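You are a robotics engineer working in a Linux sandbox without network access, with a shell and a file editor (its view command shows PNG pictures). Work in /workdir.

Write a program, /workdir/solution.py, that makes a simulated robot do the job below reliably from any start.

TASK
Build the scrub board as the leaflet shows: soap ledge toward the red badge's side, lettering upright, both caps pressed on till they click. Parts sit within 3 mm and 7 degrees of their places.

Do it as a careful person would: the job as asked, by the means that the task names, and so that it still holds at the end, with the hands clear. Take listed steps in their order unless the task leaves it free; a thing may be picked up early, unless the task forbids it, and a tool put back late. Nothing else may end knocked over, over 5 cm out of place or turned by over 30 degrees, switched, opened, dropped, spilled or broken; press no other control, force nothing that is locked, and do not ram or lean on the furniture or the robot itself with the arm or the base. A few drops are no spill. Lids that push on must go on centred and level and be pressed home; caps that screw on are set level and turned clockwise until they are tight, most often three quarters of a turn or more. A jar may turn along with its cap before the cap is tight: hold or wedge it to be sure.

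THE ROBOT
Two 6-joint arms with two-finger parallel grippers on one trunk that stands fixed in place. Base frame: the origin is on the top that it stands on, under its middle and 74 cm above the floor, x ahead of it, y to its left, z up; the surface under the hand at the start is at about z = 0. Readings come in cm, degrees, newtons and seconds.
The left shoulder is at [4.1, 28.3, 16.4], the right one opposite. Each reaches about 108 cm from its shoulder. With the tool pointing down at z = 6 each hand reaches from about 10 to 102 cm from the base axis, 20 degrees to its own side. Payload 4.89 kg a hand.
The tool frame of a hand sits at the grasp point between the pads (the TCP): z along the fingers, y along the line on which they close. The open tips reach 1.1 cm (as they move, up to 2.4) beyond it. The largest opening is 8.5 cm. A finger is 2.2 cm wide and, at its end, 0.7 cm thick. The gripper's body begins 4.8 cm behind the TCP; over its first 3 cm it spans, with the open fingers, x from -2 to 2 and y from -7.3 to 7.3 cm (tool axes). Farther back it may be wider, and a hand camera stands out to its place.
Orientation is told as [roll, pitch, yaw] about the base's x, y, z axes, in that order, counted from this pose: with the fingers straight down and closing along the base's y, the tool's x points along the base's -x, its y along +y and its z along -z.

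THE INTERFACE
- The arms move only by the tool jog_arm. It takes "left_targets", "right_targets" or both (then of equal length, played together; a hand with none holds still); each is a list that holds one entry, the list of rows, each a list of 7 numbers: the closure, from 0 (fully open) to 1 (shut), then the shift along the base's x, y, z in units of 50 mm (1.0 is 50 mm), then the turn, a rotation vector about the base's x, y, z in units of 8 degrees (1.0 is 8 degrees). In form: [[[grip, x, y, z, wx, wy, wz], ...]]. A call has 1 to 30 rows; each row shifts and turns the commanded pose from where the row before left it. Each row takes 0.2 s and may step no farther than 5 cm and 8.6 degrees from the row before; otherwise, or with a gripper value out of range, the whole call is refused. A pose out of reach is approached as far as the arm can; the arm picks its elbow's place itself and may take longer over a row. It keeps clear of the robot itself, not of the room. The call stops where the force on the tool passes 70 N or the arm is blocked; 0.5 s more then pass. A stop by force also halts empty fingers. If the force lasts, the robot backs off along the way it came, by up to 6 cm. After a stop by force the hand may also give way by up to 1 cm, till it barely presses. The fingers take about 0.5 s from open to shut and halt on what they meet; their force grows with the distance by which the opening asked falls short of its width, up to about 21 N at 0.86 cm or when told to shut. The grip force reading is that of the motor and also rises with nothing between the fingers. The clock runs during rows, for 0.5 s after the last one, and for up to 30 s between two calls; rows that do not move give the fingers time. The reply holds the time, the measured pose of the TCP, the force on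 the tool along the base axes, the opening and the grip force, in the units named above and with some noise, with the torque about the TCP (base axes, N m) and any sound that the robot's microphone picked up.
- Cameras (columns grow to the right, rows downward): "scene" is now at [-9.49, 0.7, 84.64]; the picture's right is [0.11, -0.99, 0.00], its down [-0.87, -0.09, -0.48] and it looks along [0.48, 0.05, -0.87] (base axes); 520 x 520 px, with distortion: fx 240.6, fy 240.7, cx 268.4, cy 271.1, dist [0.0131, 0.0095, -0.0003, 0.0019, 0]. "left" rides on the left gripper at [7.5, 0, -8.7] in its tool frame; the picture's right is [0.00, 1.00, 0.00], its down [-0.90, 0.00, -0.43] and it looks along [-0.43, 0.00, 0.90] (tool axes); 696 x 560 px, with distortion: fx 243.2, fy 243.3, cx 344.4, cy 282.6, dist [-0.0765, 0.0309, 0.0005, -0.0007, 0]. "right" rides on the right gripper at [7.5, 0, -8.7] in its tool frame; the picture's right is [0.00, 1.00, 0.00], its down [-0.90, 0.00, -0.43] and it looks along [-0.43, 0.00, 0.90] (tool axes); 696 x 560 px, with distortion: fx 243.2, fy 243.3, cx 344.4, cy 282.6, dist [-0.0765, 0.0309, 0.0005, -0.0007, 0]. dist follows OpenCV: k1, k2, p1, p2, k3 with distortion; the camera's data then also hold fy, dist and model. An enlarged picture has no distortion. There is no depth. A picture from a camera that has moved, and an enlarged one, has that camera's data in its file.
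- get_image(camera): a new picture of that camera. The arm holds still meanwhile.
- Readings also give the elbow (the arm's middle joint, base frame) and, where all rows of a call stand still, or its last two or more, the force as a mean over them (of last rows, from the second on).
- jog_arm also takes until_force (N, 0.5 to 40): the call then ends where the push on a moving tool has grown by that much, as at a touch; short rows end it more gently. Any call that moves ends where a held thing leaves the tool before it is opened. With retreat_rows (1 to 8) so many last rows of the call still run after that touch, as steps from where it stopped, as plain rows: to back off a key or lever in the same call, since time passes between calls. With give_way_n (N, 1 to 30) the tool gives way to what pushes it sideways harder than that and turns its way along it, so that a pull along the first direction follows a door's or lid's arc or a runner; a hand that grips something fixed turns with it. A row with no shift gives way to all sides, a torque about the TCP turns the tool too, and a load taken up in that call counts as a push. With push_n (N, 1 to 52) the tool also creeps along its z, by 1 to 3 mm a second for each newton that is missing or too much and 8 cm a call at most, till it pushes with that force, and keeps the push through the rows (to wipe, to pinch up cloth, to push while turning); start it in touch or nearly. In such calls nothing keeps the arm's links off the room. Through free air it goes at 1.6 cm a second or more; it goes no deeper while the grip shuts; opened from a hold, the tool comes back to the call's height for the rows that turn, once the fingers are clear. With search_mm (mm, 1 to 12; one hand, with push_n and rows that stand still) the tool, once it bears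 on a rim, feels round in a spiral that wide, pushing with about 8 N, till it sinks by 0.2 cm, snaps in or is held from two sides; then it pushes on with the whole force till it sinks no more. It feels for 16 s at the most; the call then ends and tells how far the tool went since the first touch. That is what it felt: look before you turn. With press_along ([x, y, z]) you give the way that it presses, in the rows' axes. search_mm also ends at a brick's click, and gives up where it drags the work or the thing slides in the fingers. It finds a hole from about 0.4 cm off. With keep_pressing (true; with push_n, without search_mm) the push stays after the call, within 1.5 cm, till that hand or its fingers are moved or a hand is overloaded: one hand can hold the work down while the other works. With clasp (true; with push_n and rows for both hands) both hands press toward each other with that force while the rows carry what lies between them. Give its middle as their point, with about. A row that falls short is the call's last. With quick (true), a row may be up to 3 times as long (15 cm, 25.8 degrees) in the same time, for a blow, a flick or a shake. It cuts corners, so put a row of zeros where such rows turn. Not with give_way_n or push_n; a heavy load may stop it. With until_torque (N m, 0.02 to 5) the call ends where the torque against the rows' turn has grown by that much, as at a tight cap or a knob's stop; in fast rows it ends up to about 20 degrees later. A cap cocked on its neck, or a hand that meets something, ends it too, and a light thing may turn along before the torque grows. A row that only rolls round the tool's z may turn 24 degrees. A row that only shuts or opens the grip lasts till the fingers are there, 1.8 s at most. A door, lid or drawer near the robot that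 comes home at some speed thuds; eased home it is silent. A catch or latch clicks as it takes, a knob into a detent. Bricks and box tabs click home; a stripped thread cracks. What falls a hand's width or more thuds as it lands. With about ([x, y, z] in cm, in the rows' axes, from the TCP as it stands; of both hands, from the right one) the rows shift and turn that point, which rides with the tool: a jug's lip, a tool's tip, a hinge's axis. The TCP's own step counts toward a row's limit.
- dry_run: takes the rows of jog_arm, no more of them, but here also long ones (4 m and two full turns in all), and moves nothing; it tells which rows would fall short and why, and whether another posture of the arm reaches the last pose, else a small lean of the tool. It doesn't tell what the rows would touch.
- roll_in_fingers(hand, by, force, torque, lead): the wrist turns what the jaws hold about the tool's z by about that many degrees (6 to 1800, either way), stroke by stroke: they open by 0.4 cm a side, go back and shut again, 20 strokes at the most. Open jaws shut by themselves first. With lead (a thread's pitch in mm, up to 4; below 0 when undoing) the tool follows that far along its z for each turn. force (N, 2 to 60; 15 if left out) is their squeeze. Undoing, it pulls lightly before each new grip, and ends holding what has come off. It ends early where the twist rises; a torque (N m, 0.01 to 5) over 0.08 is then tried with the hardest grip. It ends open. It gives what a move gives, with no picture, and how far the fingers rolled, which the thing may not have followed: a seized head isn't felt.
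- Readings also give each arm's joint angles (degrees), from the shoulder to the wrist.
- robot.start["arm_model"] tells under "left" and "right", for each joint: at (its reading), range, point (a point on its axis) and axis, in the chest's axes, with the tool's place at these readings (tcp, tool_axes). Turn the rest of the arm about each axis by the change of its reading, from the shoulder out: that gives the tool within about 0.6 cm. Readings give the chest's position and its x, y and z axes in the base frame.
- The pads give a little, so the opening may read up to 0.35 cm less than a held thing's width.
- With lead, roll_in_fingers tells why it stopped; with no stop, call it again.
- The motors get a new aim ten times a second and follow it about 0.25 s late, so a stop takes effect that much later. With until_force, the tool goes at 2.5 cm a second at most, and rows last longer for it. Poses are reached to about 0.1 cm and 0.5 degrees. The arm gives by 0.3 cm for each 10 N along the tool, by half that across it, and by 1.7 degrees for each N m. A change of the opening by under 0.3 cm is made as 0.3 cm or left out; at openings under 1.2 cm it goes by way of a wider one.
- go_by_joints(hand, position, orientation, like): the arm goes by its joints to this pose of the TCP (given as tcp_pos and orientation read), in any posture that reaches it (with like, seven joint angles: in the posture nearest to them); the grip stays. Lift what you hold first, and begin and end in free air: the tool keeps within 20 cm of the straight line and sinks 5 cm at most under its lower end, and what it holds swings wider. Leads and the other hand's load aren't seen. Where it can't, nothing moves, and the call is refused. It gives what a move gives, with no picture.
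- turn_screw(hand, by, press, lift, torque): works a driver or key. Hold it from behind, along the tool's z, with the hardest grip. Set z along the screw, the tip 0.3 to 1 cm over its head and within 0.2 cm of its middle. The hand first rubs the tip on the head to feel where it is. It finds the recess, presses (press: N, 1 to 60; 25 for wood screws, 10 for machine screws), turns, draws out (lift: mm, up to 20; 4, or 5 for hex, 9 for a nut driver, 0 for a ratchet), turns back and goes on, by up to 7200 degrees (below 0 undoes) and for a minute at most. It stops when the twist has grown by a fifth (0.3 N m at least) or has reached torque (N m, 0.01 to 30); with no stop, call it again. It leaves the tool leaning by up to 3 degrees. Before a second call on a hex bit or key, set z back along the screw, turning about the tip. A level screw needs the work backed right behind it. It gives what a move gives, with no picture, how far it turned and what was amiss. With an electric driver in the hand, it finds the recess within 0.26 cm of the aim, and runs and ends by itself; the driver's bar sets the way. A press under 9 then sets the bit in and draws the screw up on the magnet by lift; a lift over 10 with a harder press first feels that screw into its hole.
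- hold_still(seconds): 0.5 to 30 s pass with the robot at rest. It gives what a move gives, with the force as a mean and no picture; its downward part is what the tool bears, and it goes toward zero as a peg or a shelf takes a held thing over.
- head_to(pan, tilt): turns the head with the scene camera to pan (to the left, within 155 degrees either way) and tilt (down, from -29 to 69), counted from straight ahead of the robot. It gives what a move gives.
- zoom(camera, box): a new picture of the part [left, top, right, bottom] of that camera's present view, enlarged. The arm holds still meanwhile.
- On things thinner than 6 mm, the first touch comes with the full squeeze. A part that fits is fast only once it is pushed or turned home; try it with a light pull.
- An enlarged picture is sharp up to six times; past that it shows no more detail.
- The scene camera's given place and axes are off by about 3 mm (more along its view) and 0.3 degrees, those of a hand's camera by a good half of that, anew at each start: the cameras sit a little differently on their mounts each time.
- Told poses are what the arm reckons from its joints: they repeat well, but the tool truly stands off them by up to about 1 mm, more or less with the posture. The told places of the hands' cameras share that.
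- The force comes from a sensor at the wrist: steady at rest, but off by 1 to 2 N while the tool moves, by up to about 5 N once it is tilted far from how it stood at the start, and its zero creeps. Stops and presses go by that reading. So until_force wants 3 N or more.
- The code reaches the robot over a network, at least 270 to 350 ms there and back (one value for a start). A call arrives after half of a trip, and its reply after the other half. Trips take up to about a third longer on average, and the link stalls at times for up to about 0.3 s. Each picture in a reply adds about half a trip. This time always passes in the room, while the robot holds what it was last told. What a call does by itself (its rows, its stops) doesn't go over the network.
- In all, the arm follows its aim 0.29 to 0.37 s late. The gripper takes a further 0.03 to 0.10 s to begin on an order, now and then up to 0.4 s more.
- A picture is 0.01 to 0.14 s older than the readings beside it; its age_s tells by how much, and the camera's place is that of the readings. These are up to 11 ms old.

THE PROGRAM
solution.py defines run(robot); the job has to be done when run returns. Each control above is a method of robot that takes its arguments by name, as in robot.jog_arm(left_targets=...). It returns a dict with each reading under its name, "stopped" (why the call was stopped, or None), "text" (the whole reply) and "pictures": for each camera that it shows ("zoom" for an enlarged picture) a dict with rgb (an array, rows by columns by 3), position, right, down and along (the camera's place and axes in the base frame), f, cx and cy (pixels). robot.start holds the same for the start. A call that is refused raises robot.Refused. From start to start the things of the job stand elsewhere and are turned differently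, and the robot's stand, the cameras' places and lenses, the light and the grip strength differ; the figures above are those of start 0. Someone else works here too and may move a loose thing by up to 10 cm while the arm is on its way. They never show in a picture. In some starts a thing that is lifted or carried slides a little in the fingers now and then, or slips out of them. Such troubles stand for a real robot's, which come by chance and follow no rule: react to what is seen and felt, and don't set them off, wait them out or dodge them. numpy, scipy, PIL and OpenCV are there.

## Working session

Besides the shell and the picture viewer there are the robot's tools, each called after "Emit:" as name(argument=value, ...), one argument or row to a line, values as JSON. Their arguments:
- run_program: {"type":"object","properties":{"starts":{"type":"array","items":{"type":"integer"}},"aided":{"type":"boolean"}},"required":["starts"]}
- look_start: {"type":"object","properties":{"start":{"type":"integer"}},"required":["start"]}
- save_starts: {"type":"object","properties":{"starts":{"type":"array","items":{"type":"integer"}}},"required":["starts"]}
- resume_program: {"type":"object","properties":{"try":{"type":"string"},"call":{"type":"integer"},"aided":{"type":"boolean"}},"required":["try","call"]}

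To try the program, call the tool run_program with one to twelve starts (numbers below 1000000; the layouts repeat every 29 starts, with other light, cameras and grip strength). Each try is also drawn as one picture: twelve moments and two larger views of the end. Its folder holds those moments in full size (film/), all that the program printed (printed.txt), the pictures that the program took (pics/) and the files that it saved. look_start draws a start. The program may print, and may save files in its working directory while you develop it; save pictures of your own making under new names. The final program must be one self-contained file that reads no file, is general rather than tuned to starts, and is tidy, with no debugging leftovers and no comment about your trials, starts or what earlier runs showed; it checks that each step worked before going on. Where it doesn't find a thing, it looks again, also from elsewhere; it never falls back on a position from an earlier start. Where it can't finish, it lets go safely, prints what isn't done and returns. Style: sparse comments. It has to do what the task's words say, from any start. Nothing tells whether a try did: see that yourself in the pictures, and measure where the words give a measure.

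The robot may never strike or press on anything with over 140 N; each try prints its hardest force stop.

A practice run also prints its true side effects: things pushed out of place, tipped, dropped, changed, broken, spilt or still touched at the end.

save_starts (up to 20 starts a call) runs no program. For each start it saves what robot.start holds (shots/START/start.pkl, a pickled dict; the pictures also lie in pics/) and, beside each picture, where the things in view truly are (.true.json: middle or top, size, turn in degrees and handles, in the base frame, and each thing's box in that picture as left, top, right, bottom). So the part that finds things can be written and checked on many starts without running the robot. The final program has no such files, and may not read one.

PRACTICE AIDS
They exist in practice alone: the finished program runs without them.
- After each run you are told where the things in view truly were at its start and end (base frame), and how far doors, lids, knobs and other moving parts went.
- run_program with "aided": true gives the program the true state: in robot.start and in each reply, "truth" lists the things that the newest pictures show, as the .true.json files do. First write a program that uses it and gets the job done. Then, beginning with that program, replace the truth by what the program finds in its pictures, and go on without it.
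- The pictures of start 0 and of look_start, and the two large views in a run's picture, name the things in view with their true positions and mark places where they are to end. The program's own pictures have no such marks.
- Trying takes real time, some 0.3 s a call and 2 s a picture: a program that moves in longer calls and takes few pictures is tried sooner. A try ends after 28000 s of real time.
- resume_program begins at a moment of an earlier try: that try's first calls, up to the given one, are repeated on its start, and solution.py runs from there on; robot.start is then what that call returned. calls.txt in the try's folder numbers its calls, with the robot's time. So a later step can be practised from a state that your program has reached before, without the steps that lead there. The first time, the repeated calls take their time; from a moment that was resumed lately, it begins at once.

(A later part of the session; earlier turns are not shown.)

```bash
cd /workdir && ls && wc -l src/*.py && cat src/a_base.py src/b_shapes.py
```

```text
__pycache__
_m.py
build.sh
dev
lg.sh
m2.py
meas.py
mont.py
pics
runs
shots
solution.py
src
start0
tab.py
tab2.py
tab3.py
tmp
  235 src/a_base.py
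  147 src/b_shapes.py
  175 src/c_vision.py
  255 src/d_find.py
  260 src/e_room.py
  442 src/f_job.py
   66 src/z_dev.py
 1580 total
"""Builds the scrub board: 4 zinc slats, 3 wooden slats, soap ledge, head panel, crown rail, 2 caps.

Lengths are in cm and angles in degrees. A pose is a 4 x 4 matrix in the base frame.
"""
import collections
import functools
import itertools
import math

import cv2
import numpy as np
from scipy.spatial.transform import Rotation

X, Y, Z = np.eye(3)


# ---------------------------------------------------------------- geometry

def unit(v):
    return np.asarray(v, float) / (np.linalg.norm(v) + 1e-12)


def pose(place=(0, 0, 0), axes=None):
    T = np.eye(4)
    T[:3, 3] = place
    if axes is not None:
        T[:3, :3] = axes
    return T


def shift(x=0.0, y=0.0, z=0.0):
    return pose((x, y, z))


def turn(axis, angle):
    return pose(axes=Rotation.from_rotvec(np.asarray(axis, float) * angle, degrees=True).as_matrix())


def inv(T):
    return pose(-T[:3, :3].T @ T[:3, 3], T[:3, :3].T)


def apply(T, points):
    return np.asarray(points, float) @ T[:3, :3].T + T[:3, 3]


def rotvec(A, B):
    """The turn about the base axes that leads from pose A to pose B."""
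    return Rotation.from_matrix(B[:3, :3] @ A[:3, :3].T).as_rotvec(degrees=True)


def angle(u, v):
    return math.degrees(math.acos(np.clip(unit(u) @ unit(v), -1, 1)))


def distance(A, B):
    return float(np.linalg.norm(A[:3, 3] - B[:3, 3]))


def at_height(T, z):
    return pose((T[0, 3], T[1, 3], z), T[:3, :3])


def flat(x, y, z, yaw):
    return shift(x, y, z) @ turn(Z, yaw)


def heading(T):
    return math.degrees(math.atan2(T[1, 0], T[0, 0]))


def axes_from(z, x):
    z = unit(z)
    x = unit(x - z * (x @ z))
    return np.column_stack([x, np.cross(z, x), z])


def box(x0, x1, y0, y1, z0, z1):
    return np.array([sorted((x0, x1)), sorted((y0, y1)), sorted((z0, z1))], float).T


def box_distance(points, boxes):
    """Signed distance of each point from the nearest box."""
    q = np.abs(points[:, None] - boxes.mean(1)) - (boxes[:, 1] - boxes[:, 0]) / 2
    return (np.linalg.norm(np.maximum(q, 0), axis=-1) + np.minimum(q.max(-1), 0)).min(1)


def box_surface(b, step):
    grids = [np.linspace(lo, hi, max(2, math.ceil((hi - lo) / step) + 1)) for lo, hi in b.T]
    points = np.stack(np.meshgrid(*grids, indexing='ij'), -1).reshape(-1, 3)
    return points[box_distance(points, b[None]) > -1e-6]


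def hidden_by(points, eye, boxes, grow):
    """Which points the boxes hide from the eye."""
    d = (eye - points + 1e-9)[:, None]
    t0, t1 = (boxes[:, 0] - grow - points[:, None]) / d, (boxes[:, 1] + grow - points[:, None]) / d
    near, far = np.minimum(t0, t1).max(-1), np.maximum(t0, t1).min(-1)
    return ((near < far) & (far > 0) & (near < 1)).any(1)


def grid(xs, ys, zs):
    return np.stack(np.meshgrid(xs, ys, zs, indexing='ij'), -1).reshape(-1, 3).astype(float)


def straight(A, B, step=4.0, swing=8.0):
    w = rotvec(A, B)
    n = max(1, math.ceil(distance(A, B) / step), math.ceil(np.linalg.norm(w) / swing))
    return [pose(A[:3, 3] + (B - A)[:3, 3] * k / n, turn(w, k / n)[:3, :3] @ A[:3, :3]) for k in range(1, n + 1)]


# ---------------------------------------------------------------- the arms

DOWN = turn(Y, 180)
TRAVEL_Z = 33.5
FULL_OPENING = 8.5
WRIST_BACK = 24.2
UPPER_ARM, MOVING, WRIST = slice(0, 18), slice(8, None), slice(34, None)


def upright_tool(x, y, z, yaw=0.0):
    return flat(x, y, z, yaw) @ DOWN


def camera_pose(picture):
    return pose(picture['position'], np.column_stack([picture[k] for k in ('right', 'down', 'along')]))


def tip_reach(opening):
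    return 2.5 - 1.4 * (max(opening - 2.0, 0) / 6.5) ** 2


def hand_boxes(opening):
    """Boxes that enclose the hand, in its tool frame: fingers first, then body, camera and side box."""
    g, tip = opening / 2, tip_reach(opening)
    boxes = []
    for s in (-1, 1):
        boxes += [box(-1.1, 1.1, s * g, s * (g + 0.7), tip - 3.8, tip),
                  box(-0.9, 0.9, s * (g + 0.6), s * (g + 1.4), tip - 4.4, tip - 0.6),
                  box(-1.95, 1.95, s * g, s * (g + 3.2), -5.0, tip - 4.0),
                  box(-1.5, 1.5, s * (g + 2), s * min(g + 4.8, 7.4), -9.5, tip - 6.0),
                  box(-1.5, 1.5, s * 3, s * 7.1, -9.5, -5.6)]
    return np.array(boxes + [box(-2, 2, -4.3, 4.3, -8, -4.7), box(-3.8, 3.8, -3.8, 3.8, -15, -7.8),
                             box(-5.3, -3, -1.65, 1.65, -12, -8.15), box(3.5, 9.8, -1.3, 1.3, -11.9, -8.1)])


class Arm:
    """One arm with its elbow up: where its links lie for a tool pose, and routes between poses."""

    def __init__(self, name, start):
        self.name = name
        self.side = 1 if name == 'left' else -1
        self.base = np.add(start['arm_model'][name]['point'][0], start['chest position'])
        self.home = upright_tool(self.base[0] + 32, self.base[1] + 3 * self.side, TRAVEL_Z)
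        self.held = self.source = None
        self.closure, self.width, self.spheres = 0.0, 0.0, self.links(self.home)
        self.read(start)
        self.aim = self.tool
        self.picture = start['pictures'][name]
        self.mount = inv(self.tool) @ camera_pose(self.picture)
        self.camera_fix, self.grey = np.zeros(6), None

    def read(self, reply):
        axes = Rotation.from_euler('xyz', reply[self.name + '_orientation'], degrees=True).as_matrix()
        self.tool = pose(reply[self.name + '_tcp_pos'], axes @ DOWN[:3, :3])
        self.opening = reply[self.name + '_grip_width']
        links = self.links(self.tool)
        if links is not None:
            self.spheres = links

    def load(self):
        return self.held.at(self.tool @ self.held.T)

    def wrist(self, place, z):
        """The wrist's middle, the normal of the arm's plane and the axis of the second wrist joint."""
        middle = place - WRIST_BACK * z
        v = middle[:2] - self.base[:2]
        radius = np.linalg.norm(v)
        if radius < 15:
            return None
        a = math.atan2(v[1], v[0]) + self.side * math.asin(13.4 / radius)
        normal = np.array([-math.sin(a), math.cos(a), 0])
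        axis = np.cross(z, normal)
        return (middle, normal, unit(axis)) if np.linalg.norm(axis) > 0.4 else None

    def twist(self, T):
        wrist = self.wrist(T[:3, 3], T[:3, 2])
        return None if wrist is None else math.degrees(math.atan2(wrist[2] @ -T[:3, 1], wrist[2] @ -T[:3, 0]))

    def links(self, T):
        """Spheres (x, y, z, radius) along the links from the shoulder out, or None out of reach."""
        wrist = self.wrist(T[:3, 3], T[:3, 2])
        if wrist is None or abs(self.twist(T)) > 171:
            return None
        middle, normal, axis = wrist
        ahead, inward = np.cross(normal, Z), -self.side * normal
        second = middle - 10 * axis
        first = second - 12.7 * inward
        r, h = (first - self.base) @ ahead, first[2] - self.base[2]
        span = math.hypot(r, h)
        if not 12.5 < span < 79.5:
            return None
        a = math.atan2(h, r) + math.acos((span ** 2 + 42.5 ** 2 - 39.2 ** 2) / (85 * span))
        if a > math.radians(170):
            return None
        elbow = self.base + 42.5 * (math.cos(a) * ahead + math.sin(a) * Z)
        chain = [(self.base - 16 * Z, self.base + 2 * Z, 7.0, 4), (self.base, self.base + 15 * inward, 6.2, 4),
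                 (self.base + 13.8 * inward, elbow + 13.8 * inward, 5.6, 10), (elbow + 15 * inward, elbow, 6.2, 4),
                 (elbow, first, 4.6, 12), (first - 2 * inward, second, 4.4, 6), (second, middle, 4.4, 4),
                 (middle - 2 * T[:3, 2], middle + 8 * T[:3, 2], 4.2, 5)]
        return np.vstack([np.column_stack([np.linspace(p, q, n), np.full(n, size)]) for p, q, size, n in chain])

    def route(self, A, B):
        """Poses from A to B round the arm's base, with the last joint kept off its limit."""
        twists = self.twist(A), self.twist(B)
        if None in twists:
            return None
        ends = [T[:3, 3] - self.base for T in (A, B)]
        polar = [np.array([math.hypot(*v[:2]), math.atan2(v[1], v[0]), v[2]]) for v in ends]
        lean = Rotation.align_vectors([B[:3, 2]], [A[:3, 2]])[0].as_rotvec(degrees=True)
        for n in (1, 2, 3, 4, 6, 8, 11, 14, 18, 23, 30, 38, 48, 60):
            path = [A]
            for s in np.arange(1, n + 1) / n:
                r, a, h = polar[0] + s * (polar[1] - polar[0])
                place = self.base + (r * math.cos(a), r * math.sin(a), h)
                z = turn(lean, s)[:3, :3] @ A[:3, 2]
                wrist = self.wrist(place, z)
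                if wrist is None:
                    return None
                path.append(pose(place, axes_from(z, -wrist[2])) @ turn(Z, -twists[0] - s * (twists[1] - twists[0])))
                if distance(*path[-2:]) > 4.2 or np.linalg.norm(rotvec(*path[-2:])) > 8.2:
                    break
            else:
                return path[1:]
        return None


# ---------------------------------------------------------------- shapes

def edge(p, q, first, second, sharp=True, step=0.5, least=4):
    """Points along an edge: place, direction, the normals of its two faces, and whether it is sharp."""
    p, q = np.array(p, float), np.array(q, float)
    n = int(np.clip(np.linalg.norm(q - p) / step, least, 24))
    places = p + np.outer((np.arange(n) + 0.5) / n, q - p)
    return np.hstack([places, np.tile([*unit(q - p), *first, *second, sharp], (n, 1))])


def box_edges(boxes):
    edges = []
    for b, k, i, j in itertools.product(boxes, range(3), (0, 1), (0, 1)):
        a, c = (k + 1) % 3, (k + 2) % 3
        p, q = b.copy()
        p[a] = q[a] = b[i, a]
        p[c] = q[c] = b[j, c]
        first, second = np.eye(3)[a] * (2 * i - 1), np.eye(3)[c] * (2 * j - 1)
        e = edge(p, q, first, second)
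        beside = [box_distance(e[:, :3] + 0.02 * d, boxes) for d in (first - second, second - first)]
        edges.append(e[np.minimum(*beside) > 0])
    return edges


def painted(x, y, z0, z1):
    """A rectangle on the upright face at y."""
    corners, normal = grid([-x, x], [y], [z0, z1])[[0, 1, 3, 2]], Y * np.sign(y)
    return np.vstack([edge(p, q, normal, normal) for p, q in zip(corners, np.roll(corners, -1, 0))])


def turned(profile, x=0.0, sharp=False, n=24):
    """Edges of a round body about z, from its outline as (radius, z) going up."""
    edges = []
    slopes = [unit((b[1] - a[1], a[0] - b[0])) for a, b in zip(profile, profile[1:])]
    for a in np.arange(n) * 2 * np.pi / n:
        out, before, after = (np.array([math.cos(t), math.sin(t), 0]) for t in a + np.array([0, -1, 1]) * np.pi / n)
        points = [x * X + r * out + z * Z for r, z in profile]
        for k, (s, c) in enumerate(slopes):
            if s > 0.1:
                edges.append(edge(*points[k:k + 2], s * before + c * Z, s * after + c * Z, False, 0.3, 2))
            if k:
                below = slopes[k - 1][0] * out + slopes[k - 1][1] * Z
                edges.append([[*points[k], *np.cross(Z, out), *below, *(s * out + c * Z), sharp]])
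    return np.vstack(edges)


class Shape:
    """Boxes that enclose a thing, and the edges by which it is found. x is its length and z its up."""

    def __init__(self, solid=(), marks=(), envelope=(), filling=()):
        self.drawn, self.marks = np.reshape(solid, (-1, 2, 3)), marks
        self.solid = np.reshape([*solid, *filling], (-1, 2, 3))
        self.boxes = np.array([*self.solid, *envelope])
        self.bounds = np.array([self.boxes[:, 0].min(0), self.boxes[:, 1].max(0)])

    def edges(self):
        return np.vstack([*box_edges(self.drawn), *self.marks])

    def skin(self):
        points = np.vstack([box_surface(b, 0.8) for b in self.boxes])
        return points[box_distance(points, self.boxes) > -0.05]


@functools.cache
def hand_shape(opening):
    return Shape(envelope=hand_boxes(opening))


def centred(x, y, z):
    return box(-x, x, -y, y, -z, z)


def slat_shape(face, rib):
    return Shape([centred(8, 0.27, 1), centred(7.3, face, 1), centred(7.3, 0.65, rib)])


@functools.cache
def frame_shape(steps_done):
    solid, marks, dowels = [box(-8.12, 8.12, -1.2, 1.2, 1.3, BAR_TOP)], [], []
    for s in (-1, 1):
        solid += [box(s * 8.12, s * 10.21, -1.2, 1.2, 1.25, POST_TOP), box(s * 7.22, s * 10.39, -6.2, 6.2, 0, 1.25)]
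        for t in (-1, 1):
            solid += [box(s * 7.41, s * 8.12, t * 0.34, t * 1.2, 1.25, POST_TOP - 0.6),
                      box(s * 7.41, s * 8.12, t * 0.55, t * 1.2, POST_TOP - 0.6, POST_TOP)]
        dowels.append(box(s * DOWEL - 0.5, s * DOWEL + 0.5, -0.5, 0.5, POST_TOP, DOWEL_TOP))
        marks.append(turned([(0.5, POST_TOP), (0.5, DOWEL_TOP - 0.25), (0.33, DOWEL_TOP), (0, DOWEL_TOP)], s * DOWEL))
    filling = [b + seat for kind, seat in STEPS[:steps_done] for b in SHAPES[kind].boxes]
    return Shape(solid, marks, dowels, filling)


def panel_shape():
    border = [painted(x, y, -z, z) for y in (-0.6, 0.6) for x, z in ((6.87, 1.8), (6.68, 1.61))]
    return Shape([centred(8, 0.27, 2.2), centred(7.3, 0.6, 2.2)], border)


def rail_shape():
    holes = np.vstack([turned([(0.7, 0.7), (0.6, 0.7), (0, 0.7)], s * DOWEL, True, 16) for s in (-1, 1)])
    return Shape([centred(10.8, 1.5, 0.7)], [holes, holes * np.append(np.tile([1, 1, -1], 4), 1)])


BOARD_TOP, BAR_TOP, POST_TOP, DOWEL_TOP, DOWEL = 0.9, 3.5, 23.55, 26.2, 9.17
CAP_OUTLINE = [(0, -1.05), (1.1, -1.05), (1.1, 0.55), (0.5, 1.05), (0, 1.05)]
PEGS = [box(x - 0.5, x + 0.5, y - 0.4, y + 0.4, BOARD_TOP, 1.8) for x in (-28.1, -16.3) for y in (10, 12)]
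SHAPES = {
    'zinc': slat_shape(0.53, 0.68),
    'wood': slat_shape(0.44, 0.5),
    'ledge': Shape([box(-8, 8, -0.27, 0.27, -0.7, 0.65), box(-7.28, 7.28, -2.98, 0.62, -0.7, 0.65),
                    box(-7.28, 7.28, -2.98, -2.6, -0.7, 1.2)]),
    'panel': panel_shape(),
    'rail': rail_shape(),
    'cap': Shape(marks=[turned(CAP_OUTLINE, n=32)], envelope=[centred(1.1, 1.1, 1.05)]),
    'board': Shape([box(-32, 32, -13.47, 13.47, 0, 0.8)], envelope=[box(-32, 32, -13.5, 13.5, 0.8, BOARD_TOP), *PEGS]),
    'leaflet': Shape(marks=[painted(21, -0.01, 0, 30)], envelope=[box(-21, 21, 0, 17, 0, 30)]),
}

# The leaflet's steps, with each part's seat in the frame. The badge is on the frame's -y side.
STEPS = [*(('zinc', (0, 0, z)) for z in (4.5, 6.5, 8.5, 10.5)), *(('wood', (0, 0, z)) for z in (12.5, 14.5, 16.5)),
         ('ledge', (0, 0, 18.2)), ('panel', (0, 0, 21.05)), ('rail', (0, 0, 24.25)),
         ('cap', (DOWEL, 0, 26.0)), ('cap', (-DOWEL, 0, 26.0))]


class Thing:
    def __init__(self, kind, T, shape=None):
        self.kind, self.T, self.shape, self.score = kind, T, shape or SHAPES[kind], 0.0

    def at(self, T):
        return Thing(self.kind, T, self.shape)

    @property
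    def place(self):
        return apply(self.T, self.shape.bounds.mean(0))

    @property
    def corners(self):
        return apply(self.T, grid(*self.shape.bounds.T))

    def gap(self, points):
        return box_distance(apply(inv(self.T), points), self.shape.boxes)

    def is_clear_of(self, points, margin):
        local = apply(inv(self.T), points)
        near = box_distance(local, self.shape.bounds[None]) < margin
        return not near.any() or (box_distance(local[near], self.shape.boxes) >= np.broadcast_to(margin, near.shape)[near]).all()
```

```bash
cd /workdir && cat src/c_vision.py src/d_find.py
```

```text
# ---------------------------------------------------------------- pictures

CAMERA_DOUBT = np.array([0.2, 0.2, 0.3, 0.2, 0.2, 0.2])


def nudge(change):
    return pose(change[:3], Rotation.from_rotvec(change[3:], degrees=True).as_matrix())


class View:
    """A picture of a hand's camera, or one that is only planned, with the robot's parts that hide things in it."""

    def __init__(self, picture, told, arm, tool, blockers, spheres):
        self.rgb, self.told = np.asarray(picture['rgb']), told
        self.focal = np.array([picture['f'], picture.get('fy', picture['f'])])
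        self.middle = np.array([picture['cx'], picture['cy']])
        self.lens = picture.get('dist', np.zeros(5))
        self.arm, self.tool, self.blockers, self.spheres = arm, tool, blockers, spheres
        self.correct()

    def soft(self):
        return cv2.GaussianBlur(self.rgb.astype(np.float32), (0, 0), 0.6)

    def correct(self):
        fix = nudge((self.arm.camera_fix.reshape(2, 3) @ self.tool[:3, :3].T).ravel())
        self.eye, self.axes = self.told[:3, 3] + fix[:3, 3], fix[:3, :3] @ self.told[:3, :3]

    def project(self, points):
        p = (points - self.eye) @ self.axes
        x, y = np.clip(p[:, :2] / np.maximum(p[:, 2:], 0.01), -3, 3).T
        k1, k2, p1, p2, k3 = self.lens
        r = np.minimum(x * x + y * y, 3.5)
        s = 1 + r * (k1 + r * (k2 + r * k3))
        return self.middle + self.focal * np.column_stack([x * s + 2 * p1 * x * y + p2 * (r + 2 * x * x),
                                                           y * s + 2 * p2 * x * y + p1 * (r + 2 * y * y)])

    def sees(self, points, things=()):
        pixels = self.project(points)
        seen = ((pixels > 3) & (pixels < np.array(self.rgb.shape[1::-1]) - 4)).all(1)
        seen &= (points - self.eye) @ self.axes[:, 2] > 1
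        for thing in (*self.blockers, *things):
            back = inv(thing.T)
            seen[seen] = ~hidden_by(apply(back, points[seen]), apply(back, self.eye), thing.shape.boxes, 0.03)
        rays, centres = points[seen] - self.eye, self.spheres[:, :3] - self.eye
        lengths = np.linalg.norm(rays, axis=1, keepdims=True)
        along = rays @ centres.T / lengths
        inside = (centres ** 2).sum(1) - along ** 2 < (self.spheres[:, 3] + 1) ** 2
        seen[seen] = ~((along > 0) & (along < lengths) & inside).any(1)
        return seen


def sample(image, pixels):
    maps = pixels.astype(np.float32).reshape(len(pixels), -1, 2)
    values = cv2.remap(image, maps, None, cv2.INTER_LINEAR, borderMode=cv2.BORDER_REPLICATE)
    return values.reshape(*pixels.shape[:-1], -1)


def visible_edges(thing, view, others):
    e, eye = thing.shape.edges, apply(inv(thing.T), view.eye)
    rays = eye - e[:, :3]
    rays /= np.linalg.norm(rays, axis=1, keepdims=True)
    first, second = (rays * e[:, 6:9]).sum(1) > 0, (rays * e[:, 9:12]).sum(1) > 0
    e = e[((first != second) | (first & (e[:, 12] > 0))) & (np.abs((rays * e[:, 3:6]).sum(1)) < 0.97)]
    e = e[~hidden_by(e[:, :3], eye, thing.shape.solid, -0.02)]
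    return e[view.sees(apply(thing.T, e[:, :3]), others)]


def edge_profiles(view, T, edges, reach, camera_reach=0.0):
    """For each edge point: how its pixel moves with the thing and with the camera, how far it may be off,
    and the picture's slope in steps of a pixel across the edge."""
    points = apply(T, edges[:, :3])
    pixels = view.project(points)
    along = view.project(points + 0.02 * edges[:, 3:6] @ T[:3, :3].T) - pixels
    along /= np.linalg.norm(along, axis=1, keepdims=True) + 1e-12
    across = along[:, ::-1] * (1, -1)
    moves = np.column_stack([((view.project(points + 0.01 * a) - pixels) * across).sum(1) * 100 for a in (X, Y, Z)])
    by_thing, by_camera = (np.hstack([moves @ axes, np.radians(np.cross(points - centre, moves) @ axes)])
                           for centre, axes in ((T[:3, 3], T[:3, :3]), (view.eye, -view.tool[:3, :3])))
    spread = np.clip(np.linalg.norm(np.hstack([by_thing * reach, by_camera * camera_reach]), axis=1), 1.0, 25)
    n = math.ceil(2 * spread.max()) + 2
    spots = pixels[:, None] + np.arange(-n, n + 1)[:, None] * across[:, None]
    profile = sum(sample(view.soft, spots + k * along[:, None]) for k in (-1.2, 0, 1.2)) / 3
    profile /= profile.mean(1, keepdims=True) + 16
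    return by_thing, by_camera, spread, np.linalg.norm(profile[:, 2:] - profile[:, :-2], axis=2) / 2


def peaks(slope):
    """The strength of each peak of the slopes, and its offset from their middle."""
    before, here, after = slope[:, :-2], slope[:, 1:-1], slope[:, 2:]
    strength = np.where((here >= before) & (here > after), here ** 2 / (here ** 2 + 0.035 ** 2), 0)
    fine = 0.5 * (before - after) / np.minimum(before - 2 * here + after, -1e-6) * (strength > 0)
    return strength, np.arange(here.shape[1]) - here.shape[1] // 2 + fine


def balance(edges):
    """Weights by which the few edges across a thing count as much as those along it."""
    along = np.abs(edges[:, 3]) > 0.9
    return np.where(along, 0.5 / (along.mean() + 0.1), 0.5 / (1.1 - along.mean()))


def search(thing, doubt, views, others):
    """Tries all shifts and turns within the doubt, two at a time, and keeps those that meet the most edges."""
    tables = []
    for v in views:
        edges = visible_edges(thing, v, others)
        if len(edges) > 5:
            jacobian, _, spread, slope = edge_profiles(v, thing.T, edges, doubt)
            width = 2 * math.ceil(np.median(spread) / 5) + 1
            near = cv2.dilate(np.float32(peaks(slope)[0]), np.ones((1, width - 2 or 1)))
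            near = cv2.GaussianBlur(near, (0, 0), width / 4, sigmaY=0.01)
            tables.append((jacobian * doubt, near * balance(edges)[:, None]))
    best, steps = np.zeros(6), grid(*[np.linspace(-2, 2, 17)] * 2, [0])[:, :2]
    for pair in ((1, 5), (0, 2), (1, 3), (2, 4), (1, 5), (0, 4)):
        tries = np.tile(best, (len(steps), 1))
        tries[:, pair] = steps
        votes = -0.004 * (tries ** 2).sum(1) * sum(len(j) for j, _ in tables)
        for jacobian, near in tables:
            columns = np.clip(np.rint(jacobian @ tries.T).astype(int) + near.shape[1] // 2, 0, near.shape[1] - 1)
            votes += np.take_along_axis(near, columns, 1).sum(0)
        best = tries[votes.argmax()]
    thing.T = thing.T @ nudge(best * doubt)


def adjust(things, doubts, views, others=(), arms=(), shares=(1, 0.7, 0.5, 0.35, 0.2, 0.1, 0.05, 0)):
    """Moves the things, and the cameras of these arms, till the edges lie on those in the views.
    A doubt tells how far off a thing may be, along and about its own axes."""
    doubt = np.array(list(doubts) + [CAMERA_DOUBT] * len(arms), float)
    change = np.array([np.zeros(6)] * len(things) + [arm.camera_fix for arm in arms])
    starts = [t.T for t in things]
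    for k, share in enumerate(shares):
        if k % 3 == 0:
            seen = [(i, v, visible_edges(t, v, [o for o in (*others, *things) if o is not t and o.kind != 'board']))
                    for i, t in enumerate(things) for v in views]
        rows = []
        for i, v, e in seen:
            if len(e) > 5:
                by_thing, by_camera, spread, slope = edge_profiles(v, things[i].T, e, share * doubt[i],
                                                                   share * CAMERA_DOUBT * (v.arm in arms))
                strength, offset = peaks(slope)
                best = np.arange(len(e)), (strength * np.exp(-0.5 * (offset / spread[:, None]) ** 2)).argmax(1)
                jacobian = np.zeros((len(e), *doubt.shape))
                jacobian[:, i] = by_thing
                if v.arm in arms:
                    jacobian[:, len(things) + arms.index(v.arm)] = by_camera
                rows.append((np.full(len(e), i), balance(e), jacobian.reshape(len(e), -1), spread, offset[best],
                             strength[best]))
        if not rows:
            return
        owner, worth, jacobian, spread, offset, strength = map(np.concatenate, zip(*rows))
        rest = offset
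        for tight in (1, 0.6, 0.4):
            weighted = jacobian.T * strength / ((tight * spread) ** 2 + rest ** 2) / 4
            step = np.linalg.solve(weighted @ jacobian + np.diag(doubt.ravel() ** -2),
                                   weighted @ offset - (change / doubt ** 2).ravel())
            rest = offset - jacobian @ step
        change += step.reshape(-1, 6)
        for t, start, c in zip(things, starts, change):
            t.T = start @ nudge(c)
        for arm, c in zip(arms, change[len(things):]):
            arm.camera_fix = c.copy()
        for v in views if arms else ():
            v.correct()
    for i, t in enumerate(things):
        agreement = (worth * strength * np.exp(-0.5 * (rest / 0.9) ** 2))[owner == i]
        t.score = float(agreement.sum() / (worth[owner == i].sum() + 5))


def fit(guess, doubt, views, others=()):
    thing, doubt = guess.at(guess.T), np.array(doubt, float)
    search(thing, doubt, views, others)
    adjust([thing], [doubt], views, others, shares=(0.3, 0.2, 0.12, 0.06, 0))
    return thing


# ---------------------------------------------------------------- finding things

SURE = 0.62
CELL = 0.25
MAP_X, MAP_Y = np.arange(-6, 72, CELL), np.arange(-54, 62, CELL)
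MAP = grid(MAP_X, MAP_Y, [0]).reshape(len(MAP_X), len(MAP_Y), 3)


def ramp(values, low, high):
    return np.clip((values - low) / (high - low), 0, 1)


def table_colour(views):
    points = MAP[::6, ::6].reshape(-1, 3)
    return np.median(np.vstack([sample(v.soft, v.project(points[v.sees(points)])) for v in views]), 0)


def tints(view, points):
    """Red over green, green over blue and brightness, as logarithms and against the grey table."""
    pixels = view.project(points.reshape(-1, 3)).reshape(*points.shape[:-1], 2)
    r, g, b = np.moveaxis(np.log(sample(view.soft, pixels) + 4) - np.log(view.arm.grey + 4), -1, 0)
    return r - g, g - b, g


COLOURS = {
    'board': lambda rg, gb, light: ramp(rg + gb, 0.2, 0.35),
    'dark': lambda rg, gb, light: ramp(rg + gb, 0.25, 0.1) * ramp(rg + gb, -0.4, -0.2) * ramp(light, 0.0, -0.4),
    'white': lambda rg, gb, light: ramp(abs(rg + gb), 0.2, 0.1) * ramp(light, -0.7, 0.4),
    'zinc': lambda rg, gb, light: ramp(gb, 0.25, 0.08) * ramp(rg, 0.2, 0.08) * ramp(rg + gb, -0.4, -0.2),
    'panel': lambda rg, gb, light: ramp(gb, 0.21, 0.13) * ramp(rg + gb, -0.2, -0.05) * ramp(light, -0.7, -0.3),
    'wood': lambda rg, gb, light: ramp(rg - gb, 0.0, 0.07) * ramp(rg + gb, 0.15, 0.3) * ramp(rg - gb, 0.45, 0.3),
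    'ledge': lambda rg, gb, light: ramp(rg + gb, -0.2, -0.45),
    'rail': lambda rg, gb, light: ramp(gb, -0.04, 0.0) * ramp(rg, 0.2, 0.12) * ramp(light, -0.3, 0.25),
    'table': lambda rg, gb, light: ramp(abs(rg) + abs(gb), 0.2, 0.1) * ramp(abs(light + 0.1), 0.8, 0.6),
    'cap': lambda rg, gb, light: ramp(rg - gb, 0.25, 0.45),
}


def floor_height(board, points):
    local = np.abs(apply(inv(board.T), points))
    return BOARD_TOP * ((local[..., 0] < 32) & (local[..., 1] < 13.5))


class Chart:
    """The views laid over each other on a surface of the given heights."""

    def __init__(self, views, heights, others=()):
        self.layers = []
        points = MAP + np.multiply.outer(heights, Z)
        for v in views:
            coarse = points[2::4, 2::4]
            rays = v.eye - coarse
            seen = v.sees(coarse.reshape(-1, 3), others).reshape(coarse.shape[:2])
            weight = cv2.erode(np.uint8(seen), np.ones((2, 2))) * rays[..., 2] ** 3 / np.linalg.norm(rays, axis=2) ** 5
            weight = cv2.resize(weight, MAP.shape[1::-1], interpolation=cv2.INTER_NEAREST)
            tint = tints(v, points)
            levels = np.uint8(np.clip(np.dstack(tint) * (200, 200, 80) + 128, 0, 255))
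            odd = np.linalg.norm(levels - cv2.medianBlur(levels, 37).astype(np.float32), axis=2)
            self.layers.append((weight, tint, ramp(odd, 4, 16)))
        self.total = sum(layer[0] for layer in self.layers) + 1e-9

    def evidence(self, colour, standing_out=False):
        return np.float32(sum(w * COLOURS[colour](*tint) * (odd if standing_out else 1)
                              for w, tint, odd in self.layers) / self.total)


def best_places(evidence, inside, around, yaws, count):
    """Where the evidence fills the patches inside, but none of those around: (score, x, y, yaw), best first."""
    def mean_over(image, b):
        size, centre = np.maximum(np.rint(np.ptp(b, axis=0) / CELL), 1).astype(int), np.rint(b.mean(0) / CELL).astype(int)
        return np.roll(cv2.blur(image, (size[1], size[0])), -centre[:2], (0, 1))

    side, scores = int(np.hypot(*evidence.shape)), []
    for yaw in yaws:
        warp = cv2.getRotationMatrix2D((evidence.shape[1] / 2, evidence.shape[0] / 2), -float(yaw), 1)
        warp[:, 2] += (side - np.array(evidence.shape[::-1])) / 2
        image = cv2.warpAffine(evidence, warp, (side, side))
        fill = sum(mean_over(image, b) for b in inside) / len(inside)
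        rims = [mean_over(image, b) for b in around]
        score = fill - (functools.reduce(np.maximum, rims) + sum(rims) / len(rims)) / 2
        scores.append(cv2.warpAffine(score, warp, evidence.shape[::-1], flags=cv2.WARP_INVERSE_MAP | cv2.INTER_LINEAR))
    best, which, places = np.max(scores, 0), np.argmax(scores, 0), []
    tops = np.argwhere((best >= cv2.dilate(best, np.ones((7, 7)))) & (best > 0.08))
    for i, j in sorted(tops, key=lambda p: -best[tuple(p)]):
        x, y = MAP_X[i], MAP_Y[j]
        if all(box_distance(apply(inv(flat(a, b, 0, c)), [[x, y, 0]]), np.array(inside)) > 0.5 for _, a, b, c in places):
            places.append((best[i, j], x, y, yaws[which[i, j]]))
        if len(places) == count:
            break
    return places


def rim(x, y, ends, sides):
    return ([patch(s * x, s * (x + ends), -y, y) for s in (-1, 1)]
            + [patch(-x, x, s * y, s * (y + sides)) for s in (-1, 1)])


def patch(x0, x1, y0, y1):
    return box(x0, x1, y0, y1, -9, 9)


def colour_share(colour, points, views, others=()):
    """How much of what is seen at these points has the colour."""
    seen = [(v, points[v.sees(points, others)]) for v in views]
    values = [COLOURS[colour](*tints(v, p)) for v, p in seen if len(p)]
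    return float(np.concatenate(values).mean()) if values else 0.0


def best_of(things):
    return max(things, key=lambda t: t.score, default=None)


def find_board(views):
    places = best_places(Chart(views, BOARD_TOP).evidence('board'), [patch(-32, 32, -13.5, 13.5)],
                         rim(32, 13.5, 3, 3), np.arange(-135, -45, 2), 1)
    return best_of(fit(Thing('board', flat(x, y, 0, yaw)), (0.5, 0.5, 0.01, 0.01, 0.01, 1), views)
                   for _, x, y, yaw in places)


def find_frame(shape, views, board):
    """Finds the frame by its dark feet. Which side has the badge is left open."""
    feet = [patch(s * 7.2, s * 10.4, -6.2, 6.2) for s in (-1, 1)]
    around = rim(10.6, 6.4, 1.5, 1.5) + [patch(-7, 7, -6.2, 6.2)]
    chart = Chart(views, floor_height(board, MAP) + 1.0)
    fits = []
    for _, x, y, yaw in best_places(chart.evidence('dark', True), feet, around, np.arange(0, 180, 3), 4):
        T = flat(x, y, 0, yaw)
        a, b = floor_height(board, apply(T, [[-8.8, 0, 0], [8.8, 0, 0]]))
        T = at_height(T, (a + b) / 2) @ turn(Y, math.degrees((a - b) / 17.6))
        first = fit(Thing('frame', T, shape), (0.4, 0.4, 0.15, 0.7, 0.7, 2.5), views)
        fits.append(fit(first, (0.2, 0.2, 0.1, 0.7, 0.7, 1), views))
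    return best_of(fits)


def find_leaflet(views, board):
    evidence = Chart(views, 0.0).evidence('white')
    evidence[board.gap(MAP.reshape(-1, 3)).reshape(evidence.shape) < 1] = np.percentile(evidence, 70)
    around = [patch(-21, 0, -1.2, 0), patch(0, 21, -1.2, 0), patch(-26, -22, 0, 2), patch(22, 26, 0, 2)]
    places = best_places(evidence, [patch(-21, 21, 0, 2)], around, np.arange(-120, -60, 2), 5)
    first = [fit(Thing('leaflet', flat(x, y, 0.45, yaw) @ turn(X, -30)), (1.5, 0.5, 0.1, 0.4, 0.1, 1.5), views)
             for _, x, y, yaw in places]
    return best_of(fit(t, (0.4, 0.2, 0.2, 0.5, 0.1, 0.5), views) for t in first)


def resting(kind, x, y, yaw, roll, board):
    """A long part as it comes to rest at this place, perhaps over the board's edge."""
    skin = apply(turn(X, roll), SHAPES[kind].skin)
    middle = (skin.min(0) + skin.max(0)) / 2
    skin = skin[skin[:, 2] < skin[:, 2].min() + 0.01] - middle
    lows = grid(np.linspace(skin[:, 0].min(), skin[:, 0].max(), 33), np.linspace(-1, 1, 5) * np.ptp(skin[:, 1]) / 2, [0])
    floor = floor_height(board, apply(flat(x, y, 0, yaw), lows))
    slopes = grid(np.linspace(-0.12, 0.12, 25), np.linspace(-0.4, 0.4, 21), [0])
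    heights = (floor - slopes @ lows.T).max(1)
    k = np.argmin(heights + 0.02 * np.abs(slopes).sum(1))
    lean = pose(axes=axes_from(Z - slopes[k], X))
    return Thing(kind, flat(x, y, heights[k], yaw) @ lean @ shift(0, -middle[1], -middle[2] - skin[0, 2]) @ turn(X, roll))


# For each way that a long part can lie: its width and half height on the chart, and its rolls about its length.
LIES = {
    'zinc': [(1.8, 1.1, (0, 90))],
    'wood': [(1.8, 1.1, (0, 90))],
    'ledge': [(3.6, 1.1, (0, 180, 90, -90))],
    'panel': [(2.2, 2.6, (0,)), (4.4, 1.1, (90,))],
    'rail': [(3.0, 1.1, (0, 90))],
}


def body_points(thing):
    reach = max(thing.shape.bounds[1, 0] - 1.5, 0.4)
    return thing.place + np.outer(np.linspace(-reach, reach, 15), thing.T[:3, 0])


def nearest_views(views, place, others, count=4):
    points = np.array(place) + grid([-3, 0, 3], [-3, 0, 3], [0])
    worth = [v.sees(points, others).sum() * v.focal[0] / np.linalg.norm(v.eye - place) ** 2 for v in views]
    return [views[i] for i in np.argsort(worth)[::-1][:count] if worth[i] > 0]


def fit_bar(kind, x, y, yaw, rolls, views, board, others):
    """The best fit of a long part near this place: at rest on the table or board, or else leaning on something."""
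    tries = []
    for roll, flip in itertools.product(rolls, (0, 180) if kind == 'ledge' else (0,)):
        free = fit(resting(kind, x, y, yaw + flip, roll, board), (0.7, 0.35, 0.35, 4, 1, 2), views, others)
        free = fit(free, (0.25, 0.15, 0.2, 5, 1, 0.7), views, others)
        free.score -= 0.04
        still = resting(kind, *free.place[:2], heading(free.T), roll, board)
        tries += [free, fit(still, (0.2, 0.15, 0.08, 0.3, 0.2, 0.5), views, others)]
    thing = best_of(tries)
    thing.score *= ramp(colour_share(kind, body_points(thing), views, others), 0.1, 0.5)
    return thing


def find_bars(kind, count, views, board, others, charts):
    """Likely places of the long parts of one kind, best first."""
    half, places, found = SHAPES[kind].bounds[1, 0], [], []
    for width, height, rolls in LIES[kind]:
        evidence = charts(height).evidence(kind, kind not in ('wood', 'ledge')) * free_cells(others)
        inside = [patch(-half + 0.3, half - 0.3, -width / 2, width / 2)]
        around = rim(half + 0.4, width / 2 + 0.3, 3, 1)
        places += [(*p, rolls) for p in best_places(evidence, inside, around, np.arange(0, 180, 4), count + 7)]
    for _, x, y, yaw, rolls in sorted(places, reverse=True):
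        if sum(t.score > SURE for t in distinct(found)) < count:
            found.append(fit_bar(kind, x, y, yaw, rolls, nearest_views(views, (x, y, 1), others), board, others))
    return [t for t in distinct(found) if t.score > 0.25]


def free_cells(things):
    coarse = MAP[1::2, 1::2].reshape(-1, 3) + 1.5 * Z
    free = np.min([t.gap(coarse) for t in things], 0).reshape(len(MAP_X) // 2, -1) > 0.7
    return np.kron(free, np.ones((2, 2), 'f'))


def distinct(things):
    things = sorted(things, key=lambda t: -t.score)
    return [t for i, t in enumerate(things) if all(o.gap(body_points(t)).mean() > 0.7 for o in things[:i])]


def find_caps(views, others, charts):
    """Red spots of a cap's size, best first."""
    evidence = charts(1.1).evidence('cap') * free_cells(others)
    caps = []
    for score, x, y, _ in best_places(evidence, [patch(-0.8, 0.8, -0.8, 0.8)], rim(1.8, 1.8, 1, 1), [0], 4):
        caps.append(Thing('cap', shift(x, y, 1.5)))
        caps[-1].score = score
    return [t for t in distinct(caps) if t.score > 0.25]


def fit_cap(place, views, board, others):
    """The best fit of a cap near this place: upright, on its side, on its bevel or upside down."""
    nearby = place + grid(*[np.linspace(-2, 2, 21)] * 2, np.linspace(-1, 1, 11))
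    red = np.prod([np.where(v.sees(nearby, others), COLOURS['cap'](*tints(v, nearby)), 1) for v in views], 0)
    if red.sum() < 100:
        return Thing('cap', pose(place))
    middle, tries = red @ nearby / red.sum(), []
    for tilt, yaw in [(0, 0), (180, 0), *itertools.product((30, 90, 140), range(0, 360, 45))]:
        thing = Thing('cap', flat(*middle, yaw) @ turn(Y, tilt))
        adjust([thing], [(0.25, 0.25, 0.25, 12, 12, 0.01)], views, others)
        tries.append(thing)
    return best_of(tries)


def lettering_up(panel, views, others):
    """Above 0 where the lettering reads upright along the panel's z, below 0 where it is upside down."""
    blanks = np.vstack([grid([-0.4, -0.3, -0.2, 0.93, 1.03, 1.13], [-0.66], np.linspace(-0.4, 0.4, 7)),
                        grid([-2.55, -2.43, -2.3, -1.75, -1.63, -1.5], [-0.66], np.linspace(-0.15, 0.4, 7))])
    total = 0.0
    for view, face in itertools.product(views, (panel.T, panel.T @ turn(Z, 180))):
        clear, inked = apply(face, blanks), apply(face @ turn(Y, 180), blanks)
        seen = view.sees(clear, [panel, *others]) & view.sees(inked, [panel, *others])
        if seen.any():
            total += (tints(view, clear[seen])[2] - tints(view, inked[seen])[2]).sum() / len(blanks)
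    return total
```

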